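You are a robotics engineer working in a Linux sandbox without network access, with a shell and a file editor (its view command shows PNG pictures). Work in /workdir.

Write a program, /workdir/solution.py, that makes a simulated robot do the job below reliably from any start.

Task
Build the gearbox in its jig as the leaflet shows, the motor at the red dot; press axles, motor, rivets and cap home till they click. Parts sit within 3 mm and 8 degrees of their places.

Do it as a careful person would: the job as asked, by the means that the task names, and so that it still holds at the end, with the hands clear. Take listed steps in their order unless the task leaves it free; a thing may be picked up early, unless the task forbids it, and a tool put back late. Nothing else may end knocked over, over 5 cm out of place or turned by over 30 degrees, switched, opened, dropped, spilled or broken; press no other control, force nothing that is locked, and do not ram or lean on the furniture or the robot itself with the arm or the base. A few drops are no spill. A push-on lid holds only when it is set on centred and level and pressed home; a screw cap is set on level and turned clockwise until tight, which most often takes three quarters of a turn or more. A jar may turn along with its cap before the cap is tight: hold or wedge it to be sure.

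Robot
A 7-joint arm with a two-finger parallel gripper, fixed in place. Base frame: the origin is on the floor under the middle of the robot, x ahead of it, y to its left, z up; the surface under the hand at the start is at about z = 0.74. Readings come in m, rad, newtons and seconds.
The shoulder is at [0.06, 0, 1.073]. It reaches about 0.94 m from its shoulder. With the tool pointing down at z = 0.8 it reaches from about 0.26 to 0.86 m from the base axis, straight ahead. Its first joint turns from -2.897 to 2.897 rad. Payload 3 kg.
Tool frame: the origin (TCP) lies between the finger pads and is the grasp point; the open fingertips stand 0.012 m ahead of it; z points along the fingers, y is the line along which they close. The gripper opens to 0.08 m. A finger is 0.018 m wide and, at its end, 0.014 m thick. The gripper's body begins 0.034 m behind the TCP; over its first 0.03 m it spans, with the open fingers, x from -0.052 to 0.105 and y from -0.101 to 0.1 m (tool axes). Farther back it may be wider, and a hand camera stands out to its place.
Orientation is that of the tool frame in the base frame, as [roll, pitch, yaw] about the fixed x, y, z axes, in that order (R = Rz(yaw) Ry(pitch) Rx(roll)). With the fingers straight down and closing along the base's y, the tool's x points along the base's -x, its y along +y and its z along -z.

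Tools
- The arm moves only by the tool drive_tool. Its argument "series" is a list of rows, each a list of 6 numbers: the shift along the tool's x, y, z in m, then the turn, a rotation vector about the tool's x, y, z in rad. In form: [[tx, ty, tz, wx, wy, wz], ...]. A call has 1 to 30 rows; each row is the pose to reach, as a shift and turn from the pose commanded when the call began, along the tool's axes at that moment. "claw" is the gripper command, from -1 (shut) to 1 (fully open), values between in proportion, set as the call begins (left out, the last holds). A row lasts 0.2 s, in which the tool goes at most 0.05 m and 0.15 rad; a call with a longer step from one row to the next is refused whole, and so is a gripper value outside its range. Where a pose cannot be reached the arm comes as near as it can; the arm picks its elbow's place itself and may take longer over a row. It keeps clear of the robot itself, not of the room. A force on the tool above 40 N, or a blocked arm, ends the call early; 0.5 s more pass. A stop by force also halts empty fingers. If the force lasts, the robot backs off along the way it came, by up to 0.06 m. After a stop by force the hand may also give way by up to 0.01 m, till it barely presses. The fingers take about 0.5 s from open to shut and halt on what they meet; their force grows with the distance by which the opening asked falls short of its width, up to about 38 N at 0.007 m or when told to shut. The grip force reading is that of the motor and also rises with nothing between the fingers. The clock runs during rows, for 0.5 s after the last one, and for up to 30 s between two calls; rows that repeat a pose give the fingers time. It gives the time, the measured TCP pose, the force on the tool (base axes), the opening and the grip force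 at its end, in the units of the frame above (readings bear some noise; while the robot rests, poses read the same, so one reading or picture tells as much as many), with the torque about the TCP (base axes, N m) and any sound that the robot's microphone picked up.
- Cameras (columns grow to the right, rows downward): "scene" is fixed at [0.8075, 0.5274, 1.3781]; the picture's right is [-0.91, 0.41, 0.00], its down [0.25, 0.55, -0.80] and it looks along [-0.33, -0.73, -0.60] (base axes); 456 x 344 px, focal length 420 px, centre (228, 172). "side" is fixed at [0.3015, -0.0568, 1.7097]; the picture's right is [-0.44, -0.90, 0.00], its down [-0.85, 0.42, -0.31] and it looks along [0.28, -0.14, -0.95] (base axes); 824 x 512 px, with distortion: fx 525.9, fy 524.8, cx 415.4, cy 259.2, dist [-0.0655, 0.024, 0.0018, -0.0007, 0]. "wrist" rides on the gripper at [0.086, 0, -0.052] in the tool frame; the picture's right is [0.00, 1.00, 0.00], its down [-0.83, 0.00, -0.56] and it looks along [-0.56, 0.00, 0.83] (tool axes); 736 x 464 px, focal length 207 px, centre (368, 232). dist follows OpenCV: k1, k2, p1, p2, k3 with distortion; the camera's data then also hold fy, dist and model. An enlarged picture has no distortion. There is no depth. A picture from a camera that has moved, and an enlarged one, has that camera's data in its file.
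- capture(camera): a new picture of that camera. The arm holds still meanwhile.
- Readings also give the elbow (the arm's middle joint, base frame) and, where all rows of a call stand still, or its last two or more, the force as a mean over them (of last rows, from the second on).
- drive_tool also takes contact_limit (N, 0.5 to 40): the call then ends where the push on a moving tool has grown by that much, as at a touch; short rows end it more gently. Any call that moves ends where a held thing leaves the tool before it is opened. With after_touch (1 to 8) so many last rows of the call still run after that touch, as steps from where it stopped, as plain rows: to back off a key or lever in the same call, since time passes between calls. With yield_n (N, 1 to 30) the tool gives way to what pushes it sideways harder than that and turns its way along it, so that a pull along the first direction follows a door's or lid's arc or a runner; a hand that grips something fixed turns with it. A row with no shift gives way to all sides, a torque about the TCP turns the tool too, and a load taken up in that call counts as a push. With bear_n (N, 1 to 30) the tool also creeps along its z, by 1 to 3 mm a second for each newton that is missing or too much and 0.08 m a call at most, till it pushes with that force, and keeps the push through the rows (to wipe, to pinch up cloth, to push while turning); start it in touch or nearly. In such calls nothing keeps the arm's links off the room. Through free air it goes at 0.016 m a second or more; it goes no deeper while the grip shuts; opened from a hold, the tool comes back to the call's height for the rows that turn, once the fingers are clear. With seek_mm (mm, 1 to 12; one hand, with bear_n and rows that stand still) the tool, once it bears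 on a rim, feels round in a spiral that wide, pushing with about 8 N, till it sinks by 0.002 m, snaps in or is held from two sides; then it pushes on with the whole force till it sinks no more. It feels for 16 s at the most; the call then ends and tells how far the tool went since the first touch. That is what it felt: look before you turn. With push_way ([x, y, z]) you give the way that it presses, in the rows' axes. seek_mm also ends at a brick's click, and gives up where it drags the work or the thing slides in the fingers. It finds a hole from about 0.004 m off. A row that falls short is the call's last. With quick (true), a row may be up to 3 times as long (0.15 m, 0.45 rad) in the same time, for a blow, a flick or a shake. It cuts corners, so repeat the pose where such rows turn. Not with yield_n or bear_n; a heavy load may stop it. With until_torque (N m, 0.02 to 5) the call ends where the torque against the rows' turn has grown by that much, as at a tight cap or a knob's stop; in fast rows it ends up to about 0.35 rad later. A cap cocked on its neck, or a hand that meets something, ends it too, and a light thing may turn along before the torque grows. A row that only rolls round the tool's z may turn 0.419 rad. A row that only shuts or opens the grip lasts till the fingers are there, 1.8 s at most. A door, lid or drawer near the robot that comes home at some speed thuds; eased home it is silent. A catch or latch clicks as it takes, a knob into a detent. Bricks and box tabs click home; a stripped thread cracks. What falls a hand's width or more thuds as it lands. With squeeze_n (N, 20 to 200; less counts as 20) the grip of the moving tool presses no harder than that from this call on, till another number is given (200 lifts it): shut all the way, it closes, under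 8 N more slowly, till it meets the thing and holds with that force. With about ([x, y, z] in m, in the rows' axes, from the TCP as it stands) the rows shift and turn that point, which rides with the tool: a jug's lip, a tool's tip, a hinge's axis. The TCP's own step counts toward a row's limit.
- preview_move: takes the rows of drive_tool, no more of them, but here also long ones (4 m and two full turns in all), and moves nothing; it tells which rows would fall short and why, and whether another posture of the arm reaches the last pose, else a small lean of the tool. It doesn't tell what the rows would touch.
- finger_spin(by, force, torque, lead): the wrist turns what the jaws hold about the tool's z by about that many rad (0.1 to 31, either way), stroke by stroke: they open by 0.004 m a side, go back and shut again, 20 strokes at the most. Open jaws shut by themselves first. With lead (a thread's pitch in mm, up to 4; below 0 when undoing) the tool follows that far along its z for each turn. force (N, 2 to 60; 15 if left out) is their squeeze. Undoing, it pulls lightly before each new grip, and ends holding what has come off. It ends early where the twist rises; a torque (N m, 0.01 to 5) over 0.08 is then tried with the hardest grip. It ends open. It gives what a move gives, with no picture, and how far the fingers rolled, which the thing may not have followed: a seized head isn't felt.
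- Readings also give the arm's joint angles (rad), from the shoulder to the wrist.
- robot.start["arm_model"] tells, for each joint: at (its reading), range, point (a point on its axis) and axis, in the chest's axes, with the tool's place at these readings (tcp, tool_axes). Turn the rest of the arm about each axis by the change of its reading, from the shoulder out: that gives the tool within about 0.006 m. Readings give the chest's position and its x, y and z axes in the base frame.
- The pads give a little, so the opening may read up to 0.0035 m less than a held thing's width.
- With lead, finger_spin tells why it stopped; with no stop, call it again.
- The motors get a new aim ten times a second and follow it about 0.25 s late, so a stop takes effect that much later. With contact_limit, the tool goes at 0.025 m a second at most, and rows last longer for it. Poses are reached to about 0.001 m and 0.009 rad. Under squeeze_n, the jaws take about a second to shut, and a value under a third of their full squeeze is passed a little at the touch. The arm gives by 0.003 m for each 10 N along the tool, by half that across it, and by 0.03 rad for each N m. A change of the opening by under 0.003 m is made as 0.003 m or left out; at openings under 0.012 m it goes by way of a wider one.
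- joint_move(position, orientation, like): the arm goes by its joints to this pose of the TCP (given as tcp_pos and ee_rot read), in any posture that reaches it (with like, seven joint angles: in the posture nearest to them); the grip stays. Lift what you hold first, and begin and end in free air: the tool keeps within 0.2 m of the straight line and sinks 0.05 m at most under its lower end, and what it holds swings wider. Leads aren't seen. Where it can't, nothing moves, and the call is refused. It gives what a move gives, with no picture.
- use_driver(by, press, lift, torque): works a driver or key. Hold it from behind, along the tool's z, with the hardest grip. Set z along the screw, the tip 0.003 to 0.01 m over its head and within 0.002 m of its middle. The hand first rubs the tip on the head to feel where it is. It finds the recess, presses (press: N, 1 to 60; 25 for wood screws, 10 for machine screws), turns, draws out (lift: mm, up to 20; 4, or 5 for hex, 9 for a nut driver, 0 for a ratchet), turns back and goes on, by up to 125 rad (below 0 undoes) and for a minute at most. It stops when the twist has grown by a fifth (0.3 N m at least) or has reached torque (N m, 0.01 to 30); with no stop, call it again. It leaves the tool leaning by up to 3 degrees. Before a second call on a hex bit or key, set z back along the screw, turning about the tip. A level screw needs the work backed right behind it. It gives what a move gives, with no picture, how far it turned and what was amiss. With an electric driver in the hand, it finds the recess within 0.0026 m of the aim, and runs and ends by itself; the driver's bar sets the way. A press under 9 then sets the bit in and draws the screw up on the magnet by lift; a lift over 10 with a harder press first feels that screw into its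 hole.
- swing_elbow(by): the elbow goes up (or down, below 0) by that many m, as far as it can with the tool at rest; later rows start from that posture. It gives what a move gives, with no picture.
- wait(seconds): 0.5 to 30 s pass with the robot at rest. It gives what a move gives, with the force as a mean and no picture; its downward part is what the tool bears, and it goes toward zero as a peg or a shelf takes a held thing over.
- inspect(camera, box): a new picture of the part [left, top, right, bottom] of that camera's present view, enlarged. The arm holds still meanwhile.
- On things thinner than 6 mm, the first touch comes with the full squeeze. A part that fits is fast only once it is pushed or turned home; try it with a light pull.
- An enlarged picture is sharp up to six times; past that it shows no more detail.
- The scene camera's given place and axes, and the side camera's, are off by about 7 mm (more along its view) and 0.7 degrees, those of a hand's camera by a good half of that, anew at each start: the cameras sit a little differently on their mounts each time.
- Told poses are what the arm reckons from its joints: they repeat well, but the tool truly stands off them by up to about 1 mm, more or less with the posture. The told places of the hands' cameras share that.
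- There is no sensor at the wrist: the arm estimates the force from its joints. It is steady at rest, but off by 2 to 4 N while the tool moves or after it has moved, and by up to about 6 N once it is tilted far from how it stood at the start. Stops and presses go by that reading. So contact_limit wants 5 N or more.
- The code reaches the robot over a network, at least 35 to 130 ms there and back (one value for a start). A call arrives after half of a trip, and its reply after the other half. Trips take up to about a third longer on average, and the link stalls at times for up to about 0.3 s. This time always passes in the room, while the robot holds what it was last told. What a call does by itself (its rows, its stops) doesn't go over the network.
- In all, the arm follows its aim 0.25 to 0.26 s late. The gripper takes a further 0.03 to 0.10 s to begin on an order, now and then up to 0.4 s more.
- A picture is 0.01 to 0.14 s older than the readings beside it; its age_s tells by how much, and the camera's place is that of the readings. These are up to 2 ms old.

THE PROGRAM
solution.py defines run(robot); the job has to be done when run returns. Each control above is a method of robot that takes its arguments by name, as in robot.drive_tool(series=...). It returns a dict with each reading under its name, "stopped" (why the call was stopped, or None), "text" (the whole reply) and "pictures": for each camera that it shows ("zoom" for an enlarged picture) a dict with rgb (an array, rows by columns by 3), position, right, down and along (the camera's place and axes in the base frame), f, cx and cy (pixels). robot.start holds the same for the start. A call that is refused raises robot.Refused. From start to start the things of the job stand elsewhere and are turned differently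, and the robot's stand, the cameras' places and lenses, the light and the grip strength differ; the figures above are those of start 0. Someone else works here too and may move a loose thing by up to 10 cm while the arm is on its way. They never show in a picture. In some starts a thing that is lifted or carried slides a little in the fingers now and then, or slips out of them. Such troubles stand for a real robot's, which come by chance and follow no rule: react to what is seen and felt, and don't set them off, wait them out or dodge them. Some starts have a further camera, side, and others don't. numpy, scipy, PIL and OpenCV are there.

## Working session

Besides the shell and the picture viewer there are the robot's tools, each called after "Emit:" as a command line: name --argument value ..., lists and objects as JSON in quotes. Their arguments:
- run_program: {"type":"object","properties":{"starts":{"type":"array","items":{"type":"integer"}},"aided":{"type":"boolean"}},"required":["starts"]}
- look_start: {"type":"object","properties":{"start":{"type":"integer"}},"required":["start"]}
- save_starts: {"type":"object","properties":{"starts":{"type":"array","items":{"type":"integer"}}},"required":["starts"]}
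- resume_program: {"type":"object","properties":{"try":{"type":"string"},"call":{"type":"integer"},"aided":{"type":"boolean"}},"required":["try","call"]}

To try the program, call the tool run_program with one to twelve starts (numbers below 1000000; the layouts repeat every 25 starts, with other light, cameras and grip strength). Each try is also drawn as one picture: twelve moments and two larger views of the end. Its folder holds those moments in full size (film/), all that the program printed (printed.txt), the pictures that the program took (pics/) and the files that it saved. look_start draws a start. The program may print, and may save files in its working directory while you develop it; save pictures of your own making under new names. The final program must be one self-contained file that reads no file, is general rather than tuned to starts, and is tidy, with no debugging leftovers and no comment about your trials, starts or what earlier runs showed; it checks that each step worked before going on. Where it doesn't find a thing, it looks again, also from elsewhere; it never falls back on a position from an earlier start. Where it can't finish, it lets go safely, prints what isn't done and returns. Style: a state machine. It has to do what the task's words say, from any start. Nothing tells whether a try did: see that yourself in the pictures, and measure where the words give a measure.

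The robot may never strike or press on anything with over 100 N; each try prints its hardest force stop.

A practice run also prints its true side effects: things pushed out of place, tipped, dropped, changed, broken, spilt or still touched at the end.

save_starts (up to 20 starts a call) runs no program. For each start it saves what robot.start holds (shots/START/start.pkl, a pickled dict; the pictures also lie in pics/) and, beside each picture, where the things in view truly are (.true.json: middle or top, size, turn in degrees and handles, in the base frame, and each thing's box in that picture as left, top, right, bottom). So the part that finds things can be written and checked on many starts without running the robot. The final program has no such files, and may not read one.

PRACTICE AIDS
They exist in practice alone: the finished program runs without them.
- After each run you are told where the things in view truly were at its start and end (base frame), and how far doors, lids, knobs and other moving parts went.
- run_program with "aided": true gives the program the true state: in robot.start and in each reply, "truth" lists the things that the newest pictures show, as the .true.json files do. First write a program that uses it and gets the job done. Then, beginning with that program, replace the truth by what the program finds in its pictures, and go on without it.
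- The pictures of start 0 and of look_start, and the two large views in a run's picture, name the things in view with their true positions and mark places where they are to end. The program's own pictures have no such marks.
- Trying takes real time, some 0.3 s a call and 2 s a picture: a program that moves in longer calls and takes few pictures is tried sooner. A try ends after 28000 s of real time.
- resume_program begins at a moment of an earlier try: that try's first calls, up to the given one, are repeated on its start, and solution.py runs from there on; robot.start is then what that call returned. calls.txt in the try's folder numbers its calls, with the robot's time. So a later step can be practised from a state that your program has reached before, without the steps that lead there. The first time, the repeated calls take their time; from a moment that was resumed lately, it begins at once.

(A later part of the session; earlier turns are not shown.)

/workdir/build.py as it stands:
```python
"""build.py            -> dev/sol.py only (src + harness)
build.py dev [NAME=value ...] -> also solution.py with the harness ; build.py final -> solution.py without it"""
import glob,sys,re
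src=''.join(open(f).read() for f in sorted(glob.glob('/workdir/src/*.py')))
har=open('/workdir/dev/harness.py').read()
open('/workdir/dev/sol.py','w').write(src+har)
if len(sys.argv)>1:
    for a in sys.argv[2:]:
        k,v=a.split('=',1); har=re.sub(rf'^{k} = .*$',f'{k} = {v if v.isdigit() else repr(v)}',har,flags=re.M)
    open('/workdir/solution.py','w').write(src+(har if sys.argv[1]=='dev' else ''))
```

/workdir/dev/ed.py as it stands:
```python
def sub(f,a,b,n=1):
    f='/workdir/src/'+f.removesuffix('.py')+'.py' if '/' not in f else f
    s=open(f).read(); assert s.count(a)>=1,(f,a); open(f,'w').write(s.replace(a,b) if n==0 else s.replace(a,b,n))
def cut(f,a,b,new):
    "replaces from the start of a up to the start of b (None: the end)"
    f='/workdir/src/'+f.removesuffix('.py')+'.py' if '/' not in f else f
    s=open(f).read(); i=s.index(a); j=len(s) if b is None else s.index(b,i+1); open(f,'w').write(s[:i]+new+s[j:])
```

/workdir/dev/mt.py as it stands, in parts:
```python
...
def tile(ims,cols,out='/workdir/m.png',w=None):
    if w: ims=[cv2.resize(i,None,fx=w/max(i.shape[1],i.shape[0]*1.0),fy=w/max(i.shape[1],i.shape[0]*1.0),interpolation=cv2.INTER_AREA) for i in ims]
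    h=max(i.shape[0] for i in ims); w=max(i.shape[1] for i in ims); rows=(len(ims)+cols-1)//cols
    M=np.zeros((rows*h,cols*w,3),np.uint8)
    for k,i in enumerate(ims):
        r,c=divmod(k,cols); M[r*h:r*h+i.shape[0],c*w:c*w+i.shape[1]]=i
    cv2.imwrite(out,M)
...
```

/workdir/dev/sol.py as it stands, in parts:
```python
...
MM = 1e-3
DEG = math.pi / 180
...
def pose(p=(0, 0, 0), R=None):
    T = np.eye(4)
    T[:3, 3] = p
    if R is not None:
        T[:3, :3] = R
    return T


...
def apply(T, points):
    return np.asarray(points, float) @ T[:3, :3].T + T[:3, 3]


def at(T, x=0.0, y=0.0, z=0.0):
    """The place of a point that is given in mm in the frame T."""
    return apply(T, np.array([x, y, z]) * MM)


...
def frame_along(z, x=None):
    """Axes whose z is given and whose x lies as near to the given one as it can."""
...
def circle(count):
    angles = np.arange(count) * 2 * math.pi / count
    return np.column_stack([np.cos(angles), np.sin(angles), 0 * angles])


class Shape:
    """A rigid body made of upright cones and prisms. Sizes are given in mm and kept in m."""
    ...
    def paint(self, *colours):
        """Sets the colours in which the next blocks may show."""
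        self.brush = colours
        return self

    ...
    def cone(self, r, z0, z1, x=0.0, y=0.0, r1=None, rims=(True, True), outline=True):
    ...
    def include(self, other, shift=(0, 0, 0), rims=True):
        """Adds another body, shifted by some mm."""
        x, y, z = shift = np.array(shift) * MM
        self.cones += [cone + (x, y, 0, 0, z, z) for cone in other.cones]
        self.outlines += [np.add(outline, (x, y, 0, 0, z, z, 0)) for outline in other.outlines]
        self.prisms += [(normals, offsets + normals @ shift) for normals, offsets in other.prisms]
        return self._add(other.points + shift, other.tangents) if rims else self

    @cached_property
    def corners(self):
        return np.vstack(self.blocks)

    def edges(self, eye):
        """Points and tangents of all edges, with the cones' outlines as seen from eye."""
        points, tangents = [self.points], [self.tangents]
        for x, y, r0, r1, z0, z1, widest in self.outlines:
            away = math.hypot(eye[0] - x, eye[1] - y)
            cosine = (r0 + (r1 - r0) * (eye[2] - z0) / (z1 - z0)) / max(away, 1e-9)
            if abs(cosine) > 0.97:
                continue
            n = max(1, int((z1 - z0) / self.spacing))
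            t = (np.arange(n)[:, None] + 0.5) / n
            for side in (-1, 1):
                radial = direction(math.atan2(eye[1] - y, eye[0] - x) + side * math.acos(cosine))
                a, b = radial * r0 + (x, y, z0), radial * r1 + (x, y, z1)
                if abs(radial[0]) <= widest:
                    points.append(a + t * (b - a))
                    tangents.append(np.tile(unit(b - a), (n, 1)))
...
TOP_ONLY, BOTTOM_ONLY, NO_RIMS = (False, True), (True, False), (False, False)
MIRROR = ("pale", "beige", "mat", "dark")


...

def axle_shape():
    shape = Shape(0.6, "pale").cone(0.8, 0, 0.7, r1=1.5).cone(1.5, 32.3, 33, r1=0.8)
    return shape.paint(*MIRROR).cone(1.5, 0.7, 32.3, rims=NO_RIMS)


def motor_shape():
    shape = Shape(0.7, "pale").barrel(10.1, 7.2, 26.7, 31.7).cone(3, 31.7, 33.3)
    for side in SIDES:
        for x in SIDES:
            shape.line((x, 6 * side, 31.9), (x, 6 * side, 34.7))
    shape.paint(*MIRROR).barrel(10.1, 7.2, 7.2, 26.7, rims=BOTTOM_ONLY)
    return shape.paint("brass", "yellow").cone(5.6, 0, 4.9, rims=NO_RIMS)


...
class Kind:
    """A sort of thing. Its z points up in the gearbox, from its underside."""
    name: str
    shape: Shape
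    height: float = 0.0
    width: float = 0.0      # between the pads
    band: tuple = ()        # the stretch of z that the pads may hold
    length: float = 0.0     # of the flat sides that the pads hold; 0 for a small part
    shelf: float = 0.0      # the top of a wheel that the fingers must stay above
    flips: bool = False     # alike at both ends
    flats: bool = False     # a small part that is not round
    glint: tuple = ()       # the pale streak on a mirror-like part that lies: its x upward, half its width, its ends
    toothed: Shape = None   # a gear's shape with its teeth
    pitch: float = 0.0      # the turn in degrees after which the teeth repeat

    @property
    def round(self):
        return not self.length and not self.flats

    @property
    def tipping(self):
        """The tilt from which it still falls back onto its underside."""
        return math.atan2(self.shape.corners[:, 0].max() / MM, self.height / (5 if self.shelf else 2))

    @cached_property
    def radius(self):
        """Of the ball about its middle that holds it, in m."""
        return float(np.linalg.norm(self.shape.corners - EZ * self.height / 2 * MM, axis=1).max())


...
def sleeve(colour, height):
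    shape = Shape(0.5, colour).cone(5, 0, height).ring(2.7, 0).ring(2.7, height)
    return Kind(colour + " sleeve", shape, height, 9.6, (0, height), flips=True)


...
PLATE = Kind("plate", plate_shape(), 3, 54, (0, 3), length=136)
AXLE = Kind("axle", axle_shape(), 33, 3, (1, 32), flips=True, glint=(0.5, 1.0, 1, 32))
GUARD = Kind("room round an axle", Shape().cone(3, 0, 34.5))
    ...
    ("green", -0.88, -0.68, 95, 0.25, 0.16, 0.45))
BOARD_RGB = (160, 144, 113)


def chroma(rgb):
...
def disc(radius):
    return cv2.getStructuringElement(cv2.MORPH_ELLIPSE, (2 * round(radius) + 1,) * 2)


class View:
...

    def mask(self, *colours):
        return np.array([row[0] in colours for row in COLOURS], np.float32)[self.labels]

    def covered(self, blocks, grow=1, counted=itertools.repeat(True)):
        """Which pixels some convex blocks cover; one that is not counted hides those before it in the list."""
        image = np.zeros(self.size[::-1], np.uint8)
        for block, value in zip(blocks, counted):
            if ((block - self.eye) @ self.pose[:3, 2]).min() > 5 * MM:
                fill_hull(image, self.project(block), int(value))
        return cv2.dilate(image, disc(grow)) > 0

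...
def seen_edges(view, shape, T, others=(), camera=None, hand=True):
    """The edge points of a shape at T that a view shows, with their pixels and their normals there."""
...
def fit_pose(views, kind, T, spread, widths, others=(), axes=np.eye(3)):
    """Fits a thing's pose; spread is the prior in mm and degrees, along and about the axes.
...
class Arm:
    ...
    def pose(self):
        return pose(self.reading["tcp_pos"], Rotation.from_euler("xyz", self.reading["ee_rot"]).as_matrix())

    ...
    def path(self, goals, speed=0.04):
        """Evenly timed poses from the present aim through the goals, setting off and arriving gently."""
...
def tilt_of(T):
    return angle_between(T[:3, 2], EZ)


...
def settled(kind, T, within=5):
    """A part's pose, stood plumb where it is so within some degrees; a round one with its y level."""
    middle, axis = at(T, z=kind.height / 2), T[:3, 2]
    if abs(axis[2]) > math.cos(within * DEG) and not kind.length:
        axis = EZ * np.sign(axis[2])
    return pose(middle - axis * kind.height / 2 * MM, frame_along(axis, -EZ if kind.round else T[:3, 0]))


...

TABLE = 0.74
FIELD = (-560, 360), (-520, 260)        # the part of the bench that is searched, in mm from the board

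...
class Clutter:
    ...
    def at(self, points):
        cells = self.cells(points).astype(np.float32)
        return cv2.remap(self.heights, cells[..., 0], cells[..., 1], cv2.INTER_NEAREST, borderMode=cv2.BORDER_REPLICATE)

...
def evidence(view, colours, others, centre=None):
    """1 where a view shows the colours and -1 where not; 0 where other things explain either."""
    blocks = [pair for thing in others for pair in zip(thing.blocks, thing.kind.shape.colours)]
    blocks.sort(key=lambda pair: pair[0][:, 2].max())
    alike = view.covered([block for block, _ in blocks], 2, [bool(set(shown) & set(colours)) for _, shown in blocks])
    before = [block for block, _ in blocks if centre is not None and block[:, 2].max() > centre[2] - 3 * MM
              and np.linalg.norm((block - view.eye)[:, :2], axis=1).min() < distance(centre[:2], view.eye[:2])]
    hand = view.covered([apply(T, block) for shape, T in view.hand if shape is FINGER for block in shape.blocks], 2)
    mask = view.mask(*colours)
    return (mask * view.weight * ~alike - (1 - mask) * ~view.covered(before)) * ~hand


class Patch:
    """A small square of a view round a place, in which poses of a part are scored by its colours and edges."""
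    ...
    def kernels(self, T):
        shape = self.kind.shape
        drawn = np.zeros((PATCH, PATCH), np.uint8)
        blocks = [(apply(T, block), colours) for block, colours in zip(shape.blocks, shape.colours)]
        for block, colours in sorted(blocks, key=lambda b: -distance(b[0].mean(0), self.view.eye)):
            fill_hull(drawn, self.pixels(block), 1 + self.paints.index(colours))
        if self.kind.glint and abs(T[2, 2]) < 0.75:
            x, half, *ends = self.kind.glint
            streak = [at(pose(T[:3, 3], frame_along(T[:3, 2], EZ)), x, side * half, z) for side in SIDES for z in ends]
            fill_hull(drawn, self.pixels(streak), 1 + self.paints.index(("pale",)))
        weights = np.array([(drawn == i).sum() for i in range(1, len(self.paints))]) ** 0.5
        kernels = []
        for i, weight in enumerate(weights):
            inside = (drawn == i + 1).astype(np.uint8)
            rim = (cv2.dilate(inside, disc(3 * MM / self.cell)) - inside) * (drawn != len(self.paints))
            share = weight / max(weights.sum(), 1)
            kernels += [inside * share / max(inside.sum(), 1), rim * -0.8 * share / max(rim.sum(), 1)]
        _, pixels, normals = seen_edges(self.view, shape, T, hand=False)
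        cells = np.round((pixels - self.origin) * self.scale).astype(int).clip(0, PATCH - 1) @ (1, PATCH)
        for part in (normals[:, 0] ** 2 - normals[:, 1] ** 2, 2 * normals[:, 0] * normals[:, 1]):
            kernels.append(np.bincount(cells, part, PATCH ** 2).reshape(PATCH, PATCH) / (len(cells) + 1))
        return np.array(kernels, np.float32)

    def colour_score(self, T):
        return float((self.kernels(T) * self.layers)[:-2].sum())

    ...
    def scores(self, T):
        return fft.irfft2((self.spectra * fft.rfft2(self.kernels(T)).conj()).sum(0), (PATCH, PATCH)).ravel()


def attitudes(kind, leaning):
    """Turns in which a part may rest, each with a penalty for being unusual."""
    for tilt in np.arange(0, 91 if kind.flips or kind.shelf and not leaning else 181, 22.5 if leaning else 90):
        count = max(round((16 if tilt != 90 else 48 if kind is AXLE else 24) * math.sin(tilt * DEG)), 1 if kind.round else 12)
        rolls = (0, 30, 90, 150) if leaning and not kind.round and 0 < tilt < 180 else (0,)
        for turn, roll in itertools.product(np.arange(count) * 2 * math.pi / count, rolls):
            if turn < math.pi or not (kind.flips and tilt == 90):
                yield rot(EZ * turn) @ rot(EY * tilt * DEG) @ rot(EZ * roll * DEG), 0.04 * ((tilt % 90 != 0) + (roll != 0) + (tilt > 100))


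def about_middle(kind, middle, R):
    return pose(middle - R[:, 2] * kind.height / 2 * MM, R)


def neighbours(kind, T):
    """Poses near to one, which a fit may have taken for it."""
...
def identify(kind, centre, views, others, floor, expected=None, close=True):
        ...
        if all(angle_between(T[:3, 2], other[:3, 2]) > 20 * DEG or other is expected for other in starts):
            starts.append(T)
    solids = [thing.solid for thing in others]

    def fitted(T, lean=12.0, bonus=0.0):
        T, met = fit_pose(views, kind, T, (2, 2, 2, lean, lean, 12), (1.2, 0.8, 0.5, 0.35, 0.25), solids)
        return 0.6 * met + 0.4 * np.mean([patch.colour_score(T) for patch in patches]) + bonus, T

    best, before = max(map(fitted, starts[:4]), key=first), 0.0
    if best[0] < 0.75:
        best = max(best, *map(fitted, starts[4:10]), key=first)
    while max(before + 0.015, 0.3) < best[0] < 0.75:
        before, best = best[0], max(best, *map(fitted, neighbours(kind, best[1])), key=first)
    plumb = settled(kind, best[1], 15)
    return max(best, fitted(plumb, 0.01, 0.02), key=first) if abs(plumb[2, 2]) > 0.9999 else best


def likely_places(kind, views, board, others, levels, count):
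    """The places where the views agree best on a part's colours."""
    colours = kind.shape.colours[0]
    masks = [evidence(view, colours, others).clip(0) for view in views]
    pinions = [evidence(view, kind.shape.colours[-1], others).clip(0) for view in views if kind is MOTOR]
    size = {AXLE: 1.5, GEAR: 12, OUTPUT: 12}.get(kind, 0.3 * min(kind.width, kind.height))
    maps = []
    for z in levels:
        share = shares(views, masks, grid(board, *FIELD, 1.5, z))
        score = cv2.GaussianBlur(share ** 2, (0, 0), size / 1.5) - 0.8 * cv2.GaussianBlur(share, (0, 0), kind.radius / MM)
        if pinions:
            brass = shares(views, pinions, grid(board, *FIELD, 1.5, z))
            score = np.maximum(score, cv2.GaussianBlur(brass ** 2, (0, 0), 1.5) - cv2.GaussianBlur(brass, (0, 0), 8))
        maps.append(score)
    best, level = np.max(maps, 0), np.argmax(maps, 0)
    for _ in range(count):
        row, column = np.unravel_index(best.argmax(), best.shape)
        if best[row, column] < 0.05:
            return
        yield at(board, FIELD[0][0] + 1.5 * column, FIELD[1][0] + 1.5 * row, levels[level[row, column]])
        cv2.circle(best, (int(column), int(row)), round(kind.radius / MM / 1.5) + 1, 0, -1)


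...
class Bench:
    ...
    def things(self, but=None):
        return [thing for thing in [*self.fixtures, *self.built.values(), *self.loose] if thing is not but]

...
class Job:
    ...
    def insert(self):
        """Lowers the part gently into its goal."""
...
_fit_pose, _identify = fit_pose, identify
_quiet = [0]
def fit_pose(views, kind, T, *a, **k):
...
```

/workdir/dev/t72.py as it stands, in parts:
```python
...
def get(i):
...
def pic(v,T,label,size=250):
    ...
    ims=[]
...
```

View /workdir/m.png

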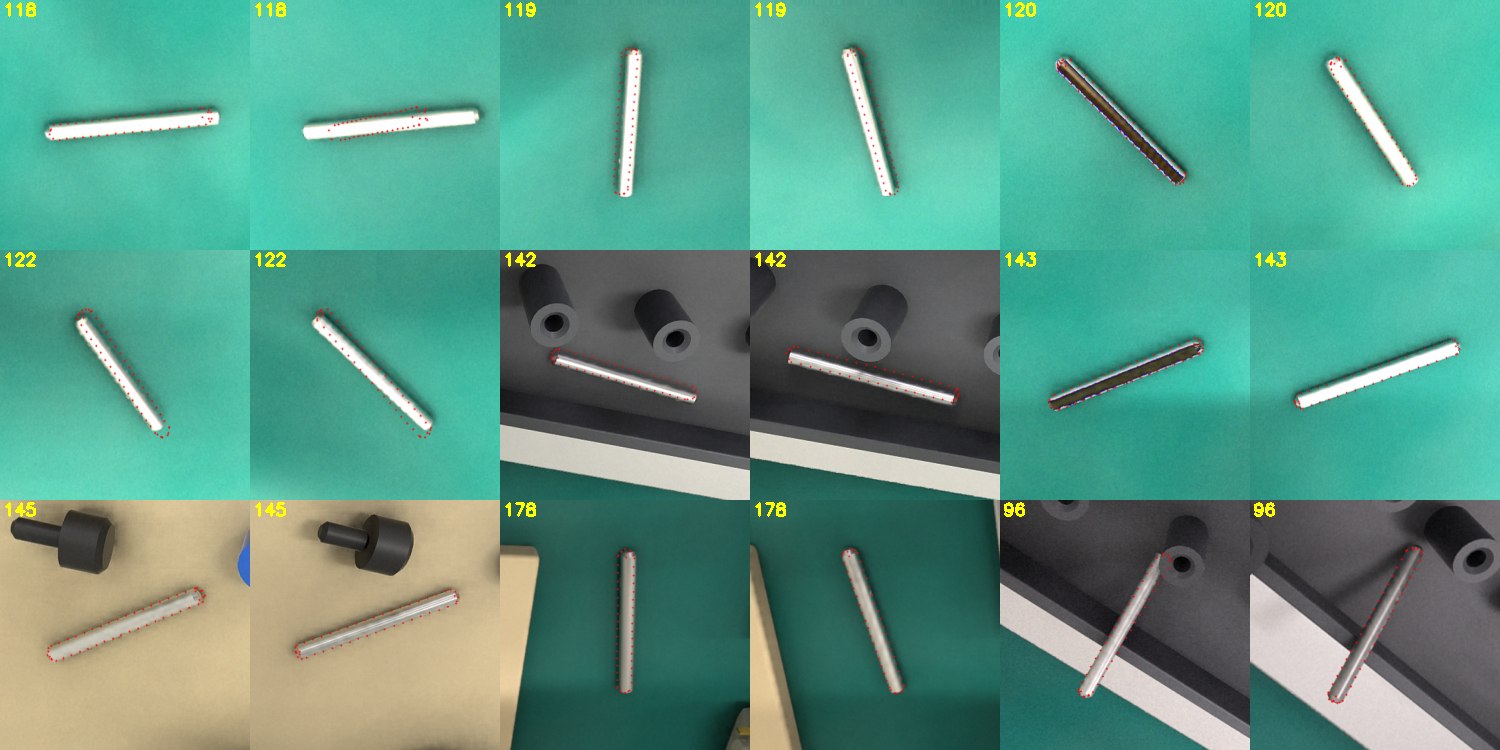

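```bash
cd /workdir/dev; grep -n "glint" ../src/*.py | cut -c1-150; cat > /tmp/e2.py <<'EOF'
import sys; sys.path.insert(0,'/workdir/dev')
from ed import *
sub('d_view','''    def mask(self, *colours):
        return np.array''','''    @cached_property
    def thin(self):
        """How far each pixel belongs to something as thin as an axle, which may mirror any colour."""
        width = self.f * 3 * MM * -self.pose[2, 2] / (self.eye[2] - TABLE)
        level = np.uint8(70 * np.log(cv2.GaussianBlur(self.rgb.astype(np.float32), (0, 0), width / 12) / 8 + 1))
        contrast = cv2.absdiff(level, cv2.medianBlur(level, 2 * round(2 * width) + 1)).max(2)
        return np.clip(np.float32(cv2.morphologyEx(contrast, cv2.MORPH_CLOSE, disc(width / 4))) / 10 - 0.6, 0, 1)

    def mask(self, *colours):
        if colours == THIN:
            return self.thin
        return np.array''')
sub('c_models','''MIRROR = ("pale", "beige", "mat", "dark")
''','''MIRROR, THIN = ("pale", "beige", "mat", "dark"), ("thin",)
''')
cut('c_models','def axle_shape():','def motor_shape','''def axle_shape():
    return Shape(0.6, *THIN).cone(0.8, 0, 0.7, r1=1.5).cone(1.5, 32.3, 33, r1=0.8).cone(1.5, 0.7, 32.3, rims=NO_RIMS)


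''')
sub('c_models',", flips=True, glint=(0.5, 1.0, 1, 32))",", flips=True)")
sub('h_find','''TABLE = 0.74
''','')
sub('d_view','''BOARD_RGB = (160, 144, 113)
''','''BOARD_RGB = (160, 144, 113)
TABLE = 0.74
''')
sub('h_find','''    before = [block for''','''    if colours == THIN:
        alike |= view.outlined([thing.solid for thing in others], 1.3 * MM)
    before = [block for''')
sub('d_view','''    @property
    def eye(self):''','''    def outlined(self, solids, margin):
        """Which pixels lie within a margin (m) of the edges of some solids."""
        image = np.zeros(self.size[::-1], np.uint8)
        for shape, T in solids:
            points, pixels, _ = seen_edges(self, shape, T, hand=False)
            for (x, y), far in zip(pixels.round().astype(int), np.linalg.norm(apply(T, points) - self.eye, axis=1)):
                cv2.circle(image, (x, y), round(self.f * margin / far), 1, -1)
        return image > 0

    @property
    def eye(self):''')
sub('h_find','''    for tilt in np.arange(0, 91 if kind.flips or kind.shelf and not leaning else 181, 22.5 if leaning else 90):
        count = max(round((16 if tilt != 90 else 48 if kind is AXLE else 24) * math.sin(tilt * DEG)), 1 if kind.round else 12)
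''','''    for tilt in np.arange(0, 91 if kind.flips or kind.shelf and not leaning else 181, 15 if kind is AXLE else 22.5 if leaning else 90):
        count = max(round((48 if kind is AXLE else 16 if tilt != 90 else 24) * math.sin(tilt * DEG)), 1 if kind.round else 12)
''')
EOF
python /tmp/e2.py; python ../build.py; cat > t73.py <<'EOF'
from t72 import *
TRUE=[96,118,119,120,121,122,142,143,145,149,178,150]; UP=[0,7,83,179,205]; SEAT=[12,14,38,61,84,175]; FALSE=[5,17,20,21,22,27,31,43,53,54,57,59,88,95,99,100,102,104,105,114,126,129,137,147,184,193,197,198,201]
sol._quiet[0]=1; ims=[]
for name,ids in (('true',TRUE),('up',UP),('seat',SEAT),('false',FALSE)):
    print('\n'+name,end=': ')
    for i in ids:
        job,vs=get(i); p=job.part; others=job.bench.things(p); t=time.time()
        sc,T=sol._identify(AXLE,p.middle,vs,others,job.bench.floor,p.pose); t=time.time()-t
        met=sol._fit_pose(vs,AXLE,T,(.01,)*6,(0.25,),[o.solid for o in others])[1]
        print(f'{i} {sc:.2f} m{met:.2f} t{tilt_of(T)/DEG:.0f}',end=' | ')
        if name=='true' and i in (96,118,119,122,142,145) or i in (0,14,20):
            ims.append(pic(vs[0],T,str(i))); import copy; w=copy.copy(vs[0]); w.rgb=np.uint8(np.dstack([evidence(w,THIN,others,p.middle)*120+125]*3)); ims.append(pic(w,T,''))
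print(t); tile(ims,6)
EOF
timeout 570 python t73.py
```

```text
../src/c_models.py:109:    glint: tuple = ()       # the pale streak on a mirror-like part that lies: its x upward, half its width, its ends
../src/c_models.py:159:AXLE = Kind("axle", axle_shape(), 33, 3, (1, 32), flips=True, glint=(0.5, 1.0, 1, 32))
../src/c_models.py:166:MOTOR = Kind("motor", motor_shape(), 32, 20, (8, 31.5), flats=True, glint=(7.2, 6.5, 7.5, 26.7))
../src/h_find.py:171:        if self.kind.glint and abs(T[2, 2]) < 0.75:
../src/h_find.py:172:            x, half, *ends = self.kind.glint
../src/j_job.py:206:        return (0.42 if found.kind.glint else 0.5) - 0.03 * max(self.tries["search"] - 3, 0)

true: 96 0.61 m0.68 t47 | 118 0.69 m0.58 t89 | 119 0.72 m0.63 t90 | 120 0.64 m0.52 t89 | 121 0.56 m0.73 t66 | 122 0.67 m0.55 t91 | 142 0.67 m0.55 t92 | 143 0.78 m0.72 t90 | 145 0.69 m0.74 t94 | 149 0.61 m0.68 t79 | 178 0.74 m0.60 t89 | 150 0.38 m0.67 t47 | 
up: 0 0.57 m0.91 t0 | 7 0.56 m0.90 t0 | 83 0.58 m0.92 t0 | 179 0.47 m0.88 t0 | 205 0.57 m0.91 t0 | 
seat: 12 0.52 m0.50 t79 | 14 0.56 m0.54 t45 | 38 0.41 m0.38 t51 | 61 0.52 m0.56 t88 | 84 0.37 m0.50 t89 | 175 0.56 m0.85 t0 | 
false: 5 0.53 m0.74 t90 | 17 0.24 m0.55 t33 | 20 0.47 m0.92 t90 | 21 0.56 m0.97 t90 | 22 0.48 m0.93 t90 | 27 0.51 m0.56 t95 | 31 0.55 m0.50 t26 | 43 0.45 m0.48 t74 | 53 0.31 m0.41 t75 | 54 0.42 m0.43 t107 | 57 0.56 m0.98 t79 | 59 0.57 m0.87 t93 | 88 0.53 m0.90 t104 | 95 0.58 m0.99 t47 | 99 0.46 m0.53 t99 | 100 0.52 m0.56 t24 | 102 0.41 m0.54 t70 | 104 0.21 m0.55 t43 | 105 0.44 m0.68 t90 | 114 0.45 m0.59 t82 | 126 0.12 m0.38 t63 | 129 0.49 m0.55 t91 | 137 0.36 m0.50 t66 | 147 0.38 m0.47 t50 | 184 0.60 m0.70 t80 | 193 0.47 m0.69 t88 | 197 0.52 m0.65 t78 | 198 0.54 m0.69 t73 | 201 0.43 m0.46 t29 | 1.866389274597168
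```

View /workdir/m.png

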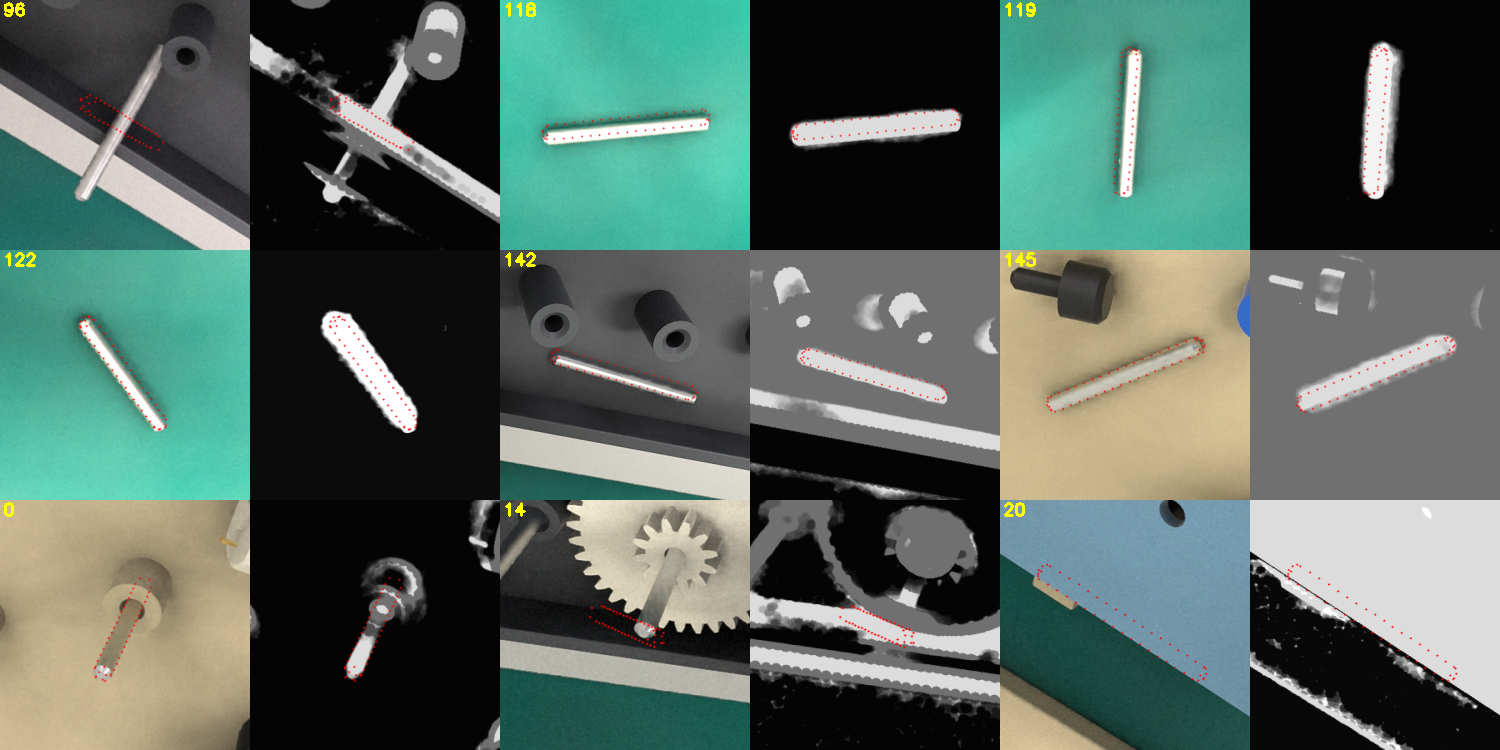

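```bash
cd /workdir/dev; cat > /tmp/e3.py <<'EOF'
import sys; sys.path.insert(0,'/workdir/dev')
from ed import *
sub('d_view','''        if colours == THIN:
            return self.thin
''','')
sub('c_models','''MIRROR, THIN = ("pale", "beige", "mat", "dark"), ("thin",)
''','''MIRROR = ("pale", "beige", "mat", "dark")
''')
cut('c_models','def axle_shape():','def motor_shape','''def axle_shape():
    shape = Shape(0.6, "pale", "thin").cone(0.8, 0, 0.7, r1=1.5).cone(1.5, 32.3, 33, r1=0.8)
    return shape.paint(*MIRROR).cone(1.5, 0.7, 32.3, rims=NO_RIMS)


''')
sub('c_models','33, 3, (1, 32), flips=True)','33, 3, (1, 32), flips=True, glint=(0, 1.2, 1, 32))')
sub('h_find','''    if colours == THIN:
        alike |= view.outlined([thing.solid for thing in others], 1.3 * MM)
''','')
sub('h_find','''    return (mask * view.weight * ~alike - (1 - mask) * ~view.covered(before)) * ~hand
''','''    shown = mask * ~alike
    if "thin" in colours:
        bright = view.thin * (1 - view.mask("dark")) * ~view.outlined([thing.solid for thing in others], 1.3 * MM)
        mask, shown = np.maximum(mask, view.thin), np.maximum(shown, bright)
    return (shown * view.weight - (1 - mask) * ~view.covered(before)) * ~hand
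''')
sub('h_find','1 + self.paints.index(("pale",)))','1 + self.paints.index(shape.colours[0]))')
sub('h_find','''        return 0.6 * met + 0.4 * np.mean([patch.colour_score(T) for patch in patches]) + bonus, T
''','''        share = 0.35 if kind is AXLE and abs(T[2, 2]) < 0.75 else 0.6
        return share * met + (1 - share) * np.mean([patch.colour_score(T) for patch in patches]) + bonus, T
''')
EOF
python /tmp/e3.py; python ../build.py; sed -i 's/evidence(w,THIN,/evidence(w,AXLE.shape.colours[0],/' t73.py; timeout 570 python t73.py
```

```text
true: 96 0.64 m0.72 t56 | 118 0.78 m0.58 t91 | 119 0.77 m0.63 t90 | 120 0.72 m0.49 t90 | 121 0.73 m0.73 t66 | 122 0.71 m0.53 t91 | 142 0.52 m0.53 t71 | 143 0.80 m0.72 t90 | 145 0.80 m0.75 t92 | 149 0.60 m0.55 t62 | 178 0.82 m0.61 t89 | 150 0.69 m0.86 t21 | 
up: 0 0.76 m0.84 t0 | 7 0.71 m0.80 t0 | 83 0.66 m0.92 t0 | 179 0.76 m0.88 t0 | 205 0.76 m0.83 t0 | 
seat: 12 0.59 m0.87 t4 | 14 0.73 m0.86 t4 | 38 0.49 m0.77 t0 | 61 0.56 m0.81 t0 | 84 0.39 m0.41 t26 | 175 0.58 m0.85 t0 | 
false: 5 0.45 m0.72 t90 | 17 0.46 m0.44 t86 | 20 0.21 m0.91 t90 | 21 0.57 m0.57 t34 | 22 0.50 m0.57 t27 | 27 0.56 m0.53 t87 | 31 0.51 m0.51 t26 | 43 0.51 m0.51 t87 | 53 0.26 m0.26 t37 | 54 0.28 m0.29 t13 | 57 0.54 m0.41 t44 | 59 0.40 m0.23 t48 | 88 0.48 m0.40 t28 | 95 0.36 m0.78 t88 | 99 0.54 m0.53 t99 | 100 0.50 m0.59 t25 | 102 0.50 m0.53 t70 | 104 0.52 m0.52 t89 | 105 0.20 m0.48 t89 | 114 0.47 m0.44 t39 | 126 0.56 m0.53 t90 | 129 0.52 m0.47 t52 | 137 0.53 m0.51 t21 | 147 0.22 m0.62 t75 | 184 0.35 m0.11 t94 | 193 0.32 m0.27 t64 | 197 0.49 m0.69 t87 | 198 0.41 m0.36 t90 | 201 0.47 m0.43 t68 | 1.8272480964660645
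```

View /workdir/m.png

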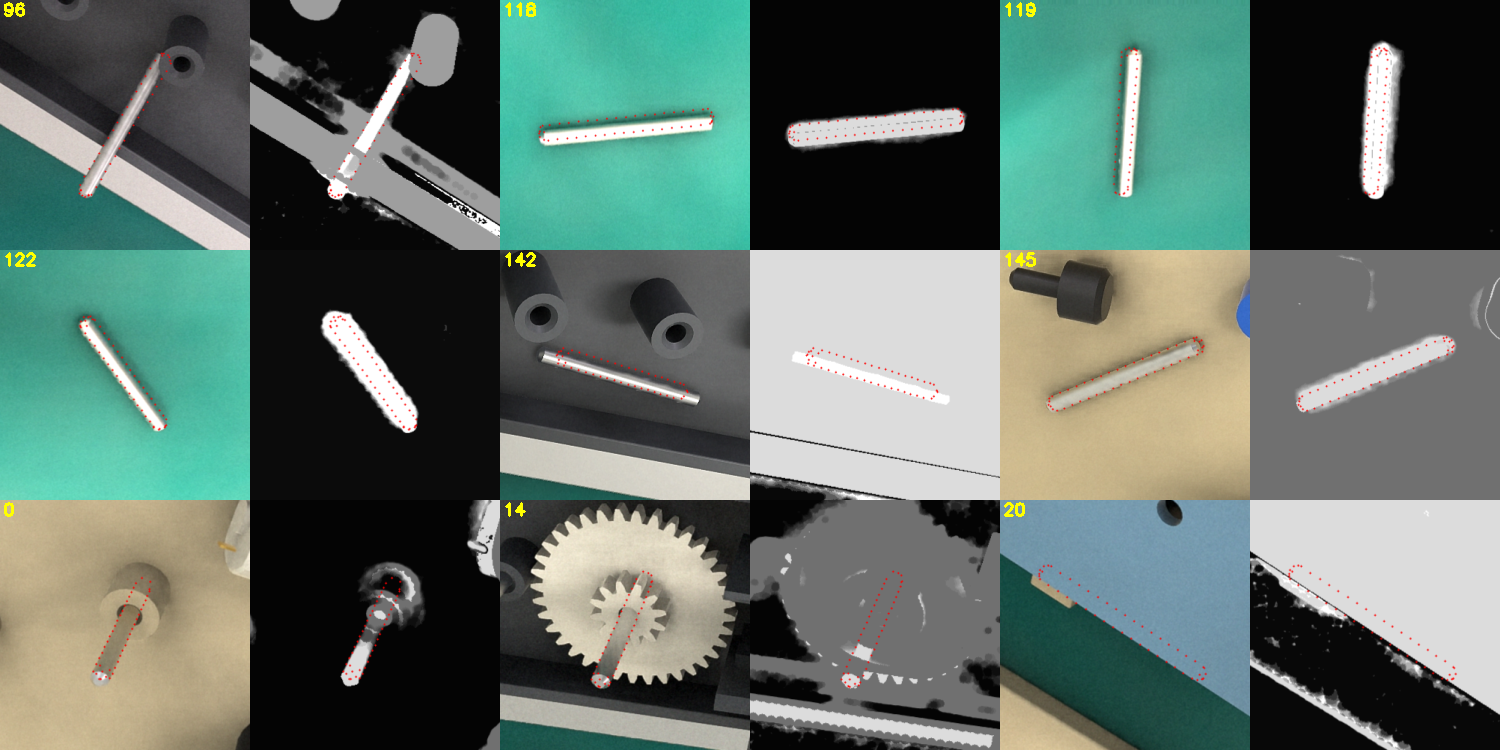

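```bash
cd /workdir/dev; cat > /tmp/e4.py <<'EOF'
import sys; sys.path.insert(0,'/workdir/dev')
from ed import *
cut('h_find','    def fitted(T, lean=12.0','    best, before =','''    def fitted(T, lean=12.0, bonus=0.0):
        streak = kind is AXLE and abs(T[2, 2]) < 0.75
        spread, widths = ((0.2, 0.2, 0.2, 0.7, 0.7, 1.5), (0.5, 0.35)) if streak else \\
            ((2, 2, 2, lean, lean, 12), (1.2, 0.8, 0.5, 0.35, 0.25))
        T, met = fit_pose(views, kind, T, spread, widths, solids)
        by_edges, by_colours = (0.3, 0.7) if streak else (0.75, 0.0) if kind is AXLE else (0.6, 0.4)
        return by_edges * met + by_colours * np.mean([patch.colour_score(T) for patch in patches]) + bonus, T

''')
EOF
python /tmp/e4.py; python ../build.py;  sed -i 's/(96,118,119,122,142,145) or i in (0,14,20)/(96,118,119,122,142,149) or i in (27,57,21)/' t73.py; timeout 570 python t73.py
```

```text
true: 96 0.58 m0.52 t74 | 118 0.79 m0.52 t60 | 119 0.77 m0.47 t90 | 120 0.74 m0.43 t89 | 121 0.47 m0.51 t77 | 122 0.63 m0.47 t91 | 142 0.57 m0.52 t75 | 143 0.83 m0.68 t90 | 145 0.84 m0.78 t90 | 149 0.78 m0.72 t90 | 178 0.83 m0.51 t91 | 150 0.62 m0.83 t22 | 
up: 0 0.71 m0.91 t0 | 7 0.69 m0.90 t0 | 83 0.71 m0.92 t0 | 179 0.68 m0.88 t0 | 205 0.70 m0.91 t0 | 
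seat: 12 0.66 m0.87 t4 | 14 0.65 m0.86 t4 | 38 0.60 m0.77 t0 | 61 0.63 m0.81 t0 | 84 0.66 m0.87 t2 | 175 0.65 m0.85 t0 | 
false: 5 0.41 m0.49 t75 | 17 0.49 m0.37 t45 | 20 0.18 m0.48 t90 | 21 0.47 m0.49 t45 | 22 0.43 m0.55 t19 | 27 0.59 m0.46 t76 | 31 0.54 m0.57 t90 | 43 0.55 m0.30 t76 | 53 0.24 m0.28 t76 | 54 0.26 m0.32 t77 | 57 0.56 m0.41 t45 | 59 0.51 m0.36 t48 | 88 0.42 m0.54 t5 | 95 0.51 m0.70 t9 | 99 0.61 m0.44 t75 | 100 0.43 m0.38 t44 | 102 0.59 m0.43 t90 | 104 0.49 m0.40 t90 | 105 0.24 m0.32 t16 | 114 0.33 m0.46 t76 | 126 0.59 m0.54 t90 | 129 0.50 m0.39 t63 | 137 0.49 m0.37 t61 | 147 0.27 m0.34 t36 | 184 0.37 m0.28 t46 | 193 0.45 m0.34 t88 | 197 0.44 m0.65 t90 | 198 0.49 m0.34 t76 | 201 0.49 m0.35 t71 | 1.7250683307647705
```

View /workdir/m.png

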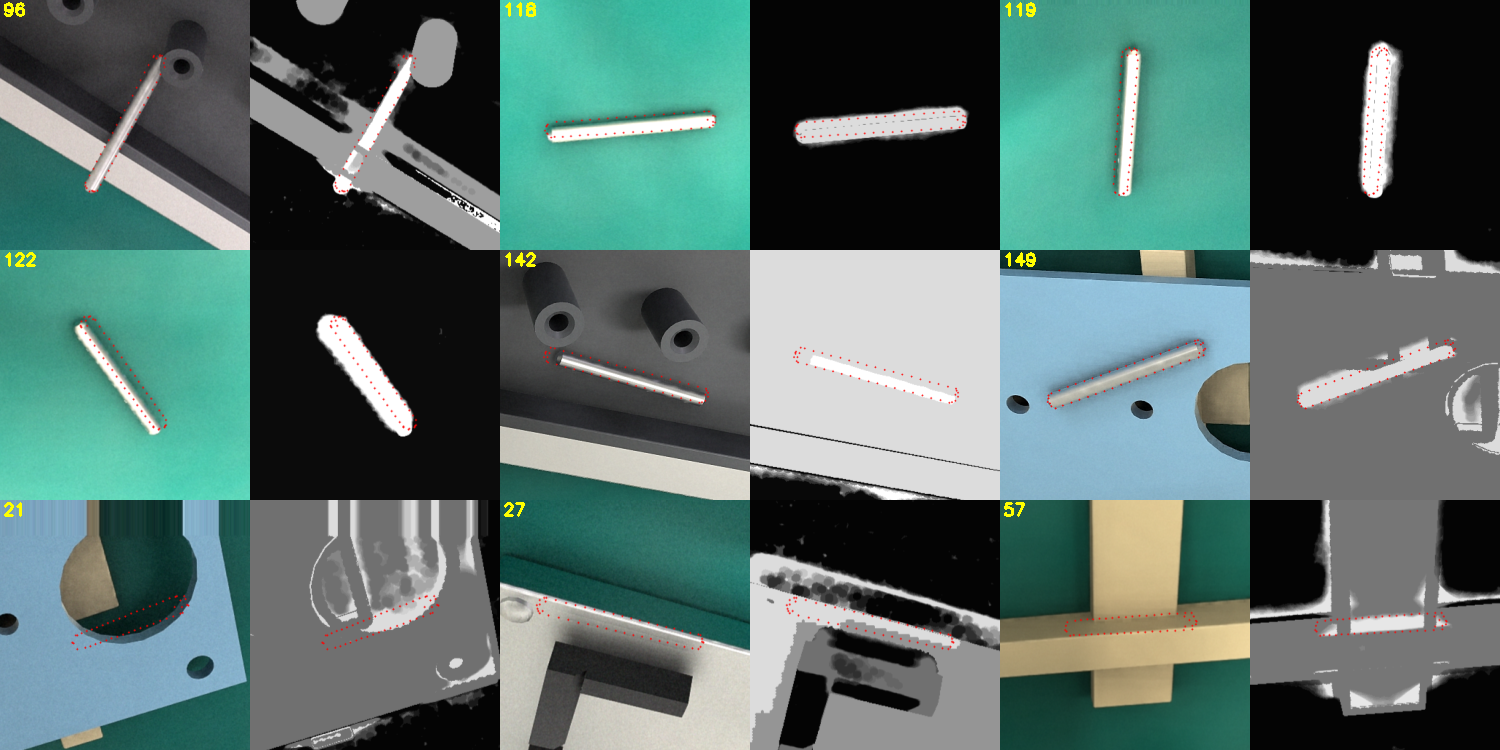

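```bash
cd /workdir/dev; cat > /tmp/e5.py <<'EOF'
import sys; sys.path.insert(0,'/workdir/dev')
from ed import *
cut('h_find','    def fitted(T, lean=12.0','def likely_places','''    def fitted(T, lean=12.0, bonus=0.0):
        T, met = fit_pose(views, kind, T, (2, 2, 2, lean, lean, 12), (1.2, 0.8, 0.5, 0.35, 0.25), solids)
        by_edges, by_colours = (0.6, 0.4) if kind is not AXLE else (0.35, 0.65) if abs(T[2, 2]) < 0.75 else (0.75, 0)
        return by_edges * met + by_colours * np.mean([patch.colour_score(T) for patch in patches]) + bonus, T

    best, before = max(map(fitted, starts[:4]), key=first), 0.0
    if best[0] < 0.75:
        best = max(best, *map(fitted, starts[4:10]), key=first)
    while max(before + 0.015, 0.3) < best[0] < 0.75:
        before, best = best[0], max(best, *map(fitted, neighbours(kind, best[1])), key=first)
    plumb = settled(kind, best[1], 15)
    if kind is AXLE and abs(best[1][2, 2]) < 0.6:
        level = about_middle(kind, at(plumb, z=kind.height / 2), frame_along(plumb[:3, 2] * (1, 1, 0)))
        return max(best, fitted(level, 0.01, 0.05), key=first)
    return max(best, fitted(plumb, 0.01, 0.02), key=first) if abs(plumb[2, 2]) > 0.9999 else best


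''')
EOF
python /tmp/e5.py; python ../build.py; timeout 570 python t73.py
```

```text
true: 96 0.64 m0.72 t56 | 118 0.82 m0.59 t90 | 119 0.83 m0.63 t90 | 120 0.77 m0.51 t90 | 121 0.73 m0.73 t66 | 122 0.71 m0.53 t91 | 142 0.52 m0.53 t71 | 143 0.85 m0.72 t90 | 145 0.81 m0.53 t90 | 149 0.60 m0.55 t62 | 178 0.86 m0.61 t90 | 150 0.62 m0.83 t22 | 
up: 0 0.71 m0.91 t0 | 7 0.69 m0.90 t0 | 83 0.71 m0.92 t0 | 179 0.68 m0.88 t0 | 205 0.70 m0.91 t0 | 
seat: 12 0.66 m0.87 t4 | 14 0.65 m0.86 t4 | 38 0.60 m0.77 t0 | 61 0.63 m0.81 t0 | 84 0.66 m0.87 t2 | 175 0.65 m0.85 t0 | 
false: 5 0.49 m0.73 t90 | 17 0.53 m0.46 t90 | 20 0.24 m0.32 t37 | 21 0.46 m0.57 t44 | 22 0.43 m0.55 t19 | 27 0.56 m0.53 t87 | 31 0.49 m0.46 t90 | 43 0.56 m0.49 t90 | 53 0.24 m0.47 t102 | 54 0.23 m0.43 t104 | 57 0.54 m0.41 t44 | 59 0.40 m0.23 t48 | 88 0.42 m0.54 t5 | 95 0.51 m0.70 t9 | 99 0.57 m0.50 t90 | 100 0.40 m0.54 t23 | 102 0.50 m0.53 t70 | 104 0.55 m0.52 t90 | 105 0.24 m0.32 t16 | 114 0.34 m0.44 t53 | 126 0.61 m0.53 t90 | 129 0.52 m0.47 t52 | 137 0.50 m0.41 t90 | 147 0.27 m0.34 t36 | 184 0.54 m0.23 t90 | 193 0.32 m0.40 t90 | 197 0.54 m0.66 t90 | 198 0.43 m0.34 t90 | 201 0.47 m0.43 t68 | 1.4922280311584473
```

```bash
cd /workdir/dev; cat > t74.py <<'EOF'
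from t72 import *
sol._quiet[0]=1
for i in (142,149,96,122):
    job,vs=get(i); p=job.part; others=job.bench.things(p); kind=AXLE; centre=p.middle
    reach = 12 * MM + 0.4 * kind.radius
    patches=[Patch(v,kind,centre,reach,others) for v in vs]
    steps = np.arange(-reach, reach, patches[0].cell * 1.5)
    places = centre + np.stack(np.meshgrid(steps, steps, steps), -1).reshape(-1, 3)
    places = places[np.linalg.norm(places - centre, axis=1) < reach]
    shifts = [patch.shifts(places) for patch in patches]; g=[]
    for R, penalty in attitudes(kind, True):
        T = about_middle(kind, centre, R)
        score = sum(patch.scores(T)[index] for patch, index in zip(patches, shifts)) / len(patches) - penalty
        g.append((score.max(), about_middle(kind, places[score.argmax()], R)))
    g.sort(key=lambda x:-x[0]); print(i)
    for s,T in g[:6]:
        T2,met=sol._fit_pose(vs, kind, T, (2, 2, 2, 12, 12, 12), (1.2, 0.8, 0.5, 0.35, 0.25),[o.solid for o in others])
        T3,met3=sol._fit_pose(vs, kind, T, (1, 1, 1, 4, 4, 4), (0.6, 0.35, 0.25),[o.solid for o in others])
        c=lambda T:np.mean([q.colour_score(T) for q in patches]); z=lambda T:(at(T,z=16.5)[2]-job.bench.floor)/MM
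        print(f'  {s:.2f} t{tilt_of(T)/DEG:.0f} z{z(T):.1f} c{c(T):.2f} -> t{tilt_of(T2)/DEG:.0f} z{z(T2):.1f} c{c(T2):.2f} m{met:.2f} -> t{tilt_of(T3)/DEG:.0f} z{z(T3):.1f} c{c(T3):.2f} m{met3:.2f}')
EOF
python t74.py
```

```text
142
  1.22 t75 z14.7 c0.63 -> t87 z12.6 c0.24 m0.55 -> t84 z15.2 c0.54 m0.56
  1.22 t90 z13.6 c0.55 -> t92 z12.5 c0.17 m0.66 -> t91 z13.6 c0.48 m0.51
  1.20 t75 z17.1 c0.61 -> t71 z14.3 c0.51 m0.55 -> t74 z16.1 c0.54 m0.53
  1.15 t60 z13.6 c0.55 -> t66 z11.5 c0.29 m0.52 -> t61 z12.2 c0.45 m0.51
  1.10 t60 z14.7 c0.61 -> t64 z12.3 c0.46 m0.47 -> t61 z13.1 c0.47 m0.52
  1.10 t45 z14.7 c0.58 -> t46 z11.0 c0.43 m0.46 -> t43 z15.1 c0.43 m0.52
149
  1.42 t90 z13.4 c0.71 -> t91 z13.1 c0.54 m0.56 -> t95 z12.6 c0.72 m0.68
  1.37 t75 z14.6 c0.75 -> t87 z12.9 c0.43 m0.55 -> t82 z14.2 c0.74 m0.67
  1.37 t75 z12.2 c0.74 -> t85 z11.9 c0.14 m0.60 -> t76 z11.1 c0.68 m0.68
  1.36 t90 z13.4 c0.70 -> t89 z12.6 c0.41 m0.59 -> t87 z13.0 c0.72 m0.58
  1.32 t60 z9.8 c0.64 -> t80 z10.8 c0.71 m0.63 -> t65 z8.2 c0.54 m0.47
  1.30 t60 z13.4 c0.66 -> t61 z8.1 c0.62 m0.55 -> t66 z11.9 c0.71 m0.57
96
  0.88 t30 z34.7 c0.48 -> t25 z33.4 c0.67 m0.41 -> t28 z34.0 c0.65 m0.40
  0.88 t15 z34.7 c0.14 -> t16 z33.2 c0.61 m0.60 -> t15 z34.1 c0.25 m0.52
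  0.86 t15 z33.5 c0.36 -> t10 z29.8 c0.56 m0.46 -> t15 z32.3 c0.31 m0.43
  0.86 t75 z24.0 c0.48 -> t56 z21.3 c0.60 m0.71 -> t71 z24.0 c0.52 m0.54
  0.85 t0 z32.3 c0.56 -> t4 z30.2 c0.58 m0.46 -> t2 z31.2 c0.58 m0.42
  0.85 t60 z22.8 c0.53 -> t56 z21.3 c0.60 m0.71 -> t59 z21.9 c0.53 m0.73
122
  1.05 t75 z4.7 c0.57 -> t88 z1.7 c0.71 m0.44 -> t79 z4.0 c0.61 m0.46
  1.04 t90 z4.7 c0.59 -> t91 z2.1 c0.76 m0.46 -> t92 z3.5 c0.65 m0.44
  1.02 t90 z4.7 c0.48 -> t91 z2.3 c0.76 m0.45 -> t91 z2.7 c0.73 m0.44
  0.95 t75 z4.7 c0.45 -> t72 z0.7 c0.69 m0.39 -> t76 z1.7 c0.68 m0.43
  0.87 t75 z4.7 c0.53 -> t88 z0.1 c0.81 m0.48 -> t85 z3.7 c0.70 m0.45
  0.86 t60 z2.3 c0.42 -> t67 z-0.8 c0.58 m0.39 -> t63 z3.0 c0.47 m0.38
```

```bash
cd /workdir/dev; cat > /tmp/e6.py <<'EOF'
import sys; sys.path.insert(0,'/workdir/dev')
from ed import *
cut('h_find','    def fitted(T, lean=12.0','    best, before =','''    def fitted(T, lean=12.0, bonus=0.0):
        streak = kind is AXLE and abs(T[2, 2]) < 0.75
        spread = np.array((2, 2, 2, lean, lean, 12)) / (1 + streak)
        T, met = fit_pose(views, kind, T, spread, (1.2, 0.8, 0.5, 0.35, 0.25)[streak:], solids)
        by_edges, by_colours = (0.35, 0.65) if streak else (0.75, 0) if kind is AXLE else (0.6, 0.4)
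        return by_edges * met + by_colours * np.mean([patch.colour_score(T) for patch in patches]) + bonus, T

''')
sub('h_find','fitted(level, 0.01, 0.05)','fitted(level, 0.01, 0.07)')
EOF
python /tmp/e6.py; python ../build.py; timeout 570 python t73.py
```

```text
true: Traceback (most recent call last):
  File "/workdir/dev/t73.py", line 8, in <module>
    sc,T=sol._identify(AXLE,p.middle,vs,others,job.bench.floor,p.pose); t=time.time()-t
         ~~~~~~~~~~~~~^^^^^^^^^^^^^^^^^^^^^^^^^^^^^^^^^^^^^^^^^^^^^^^^
  File "/workdir/dev/sol.py", line 1499, in identify
    best, before = max(map(fitted, starts[:4]), key=first), 0.0
                   ~~~^^^^^^^^^^^^^^^^^^^^^^^^^^^^^^^^^^^^
  File "/workdir/dev/sol.py", line 1495, in fitted
    T, met = fit_pose(views, kind, T, spread, (1.2, 0.8, 0.5, 0.35, 0.25)[streak:], solids)
                                              ~~~~~~~~~~~~~~~~~~~~~~~~~~~^^^^^^^^^
TypeError: slice indices must be integers or None or have an __index__ method
```

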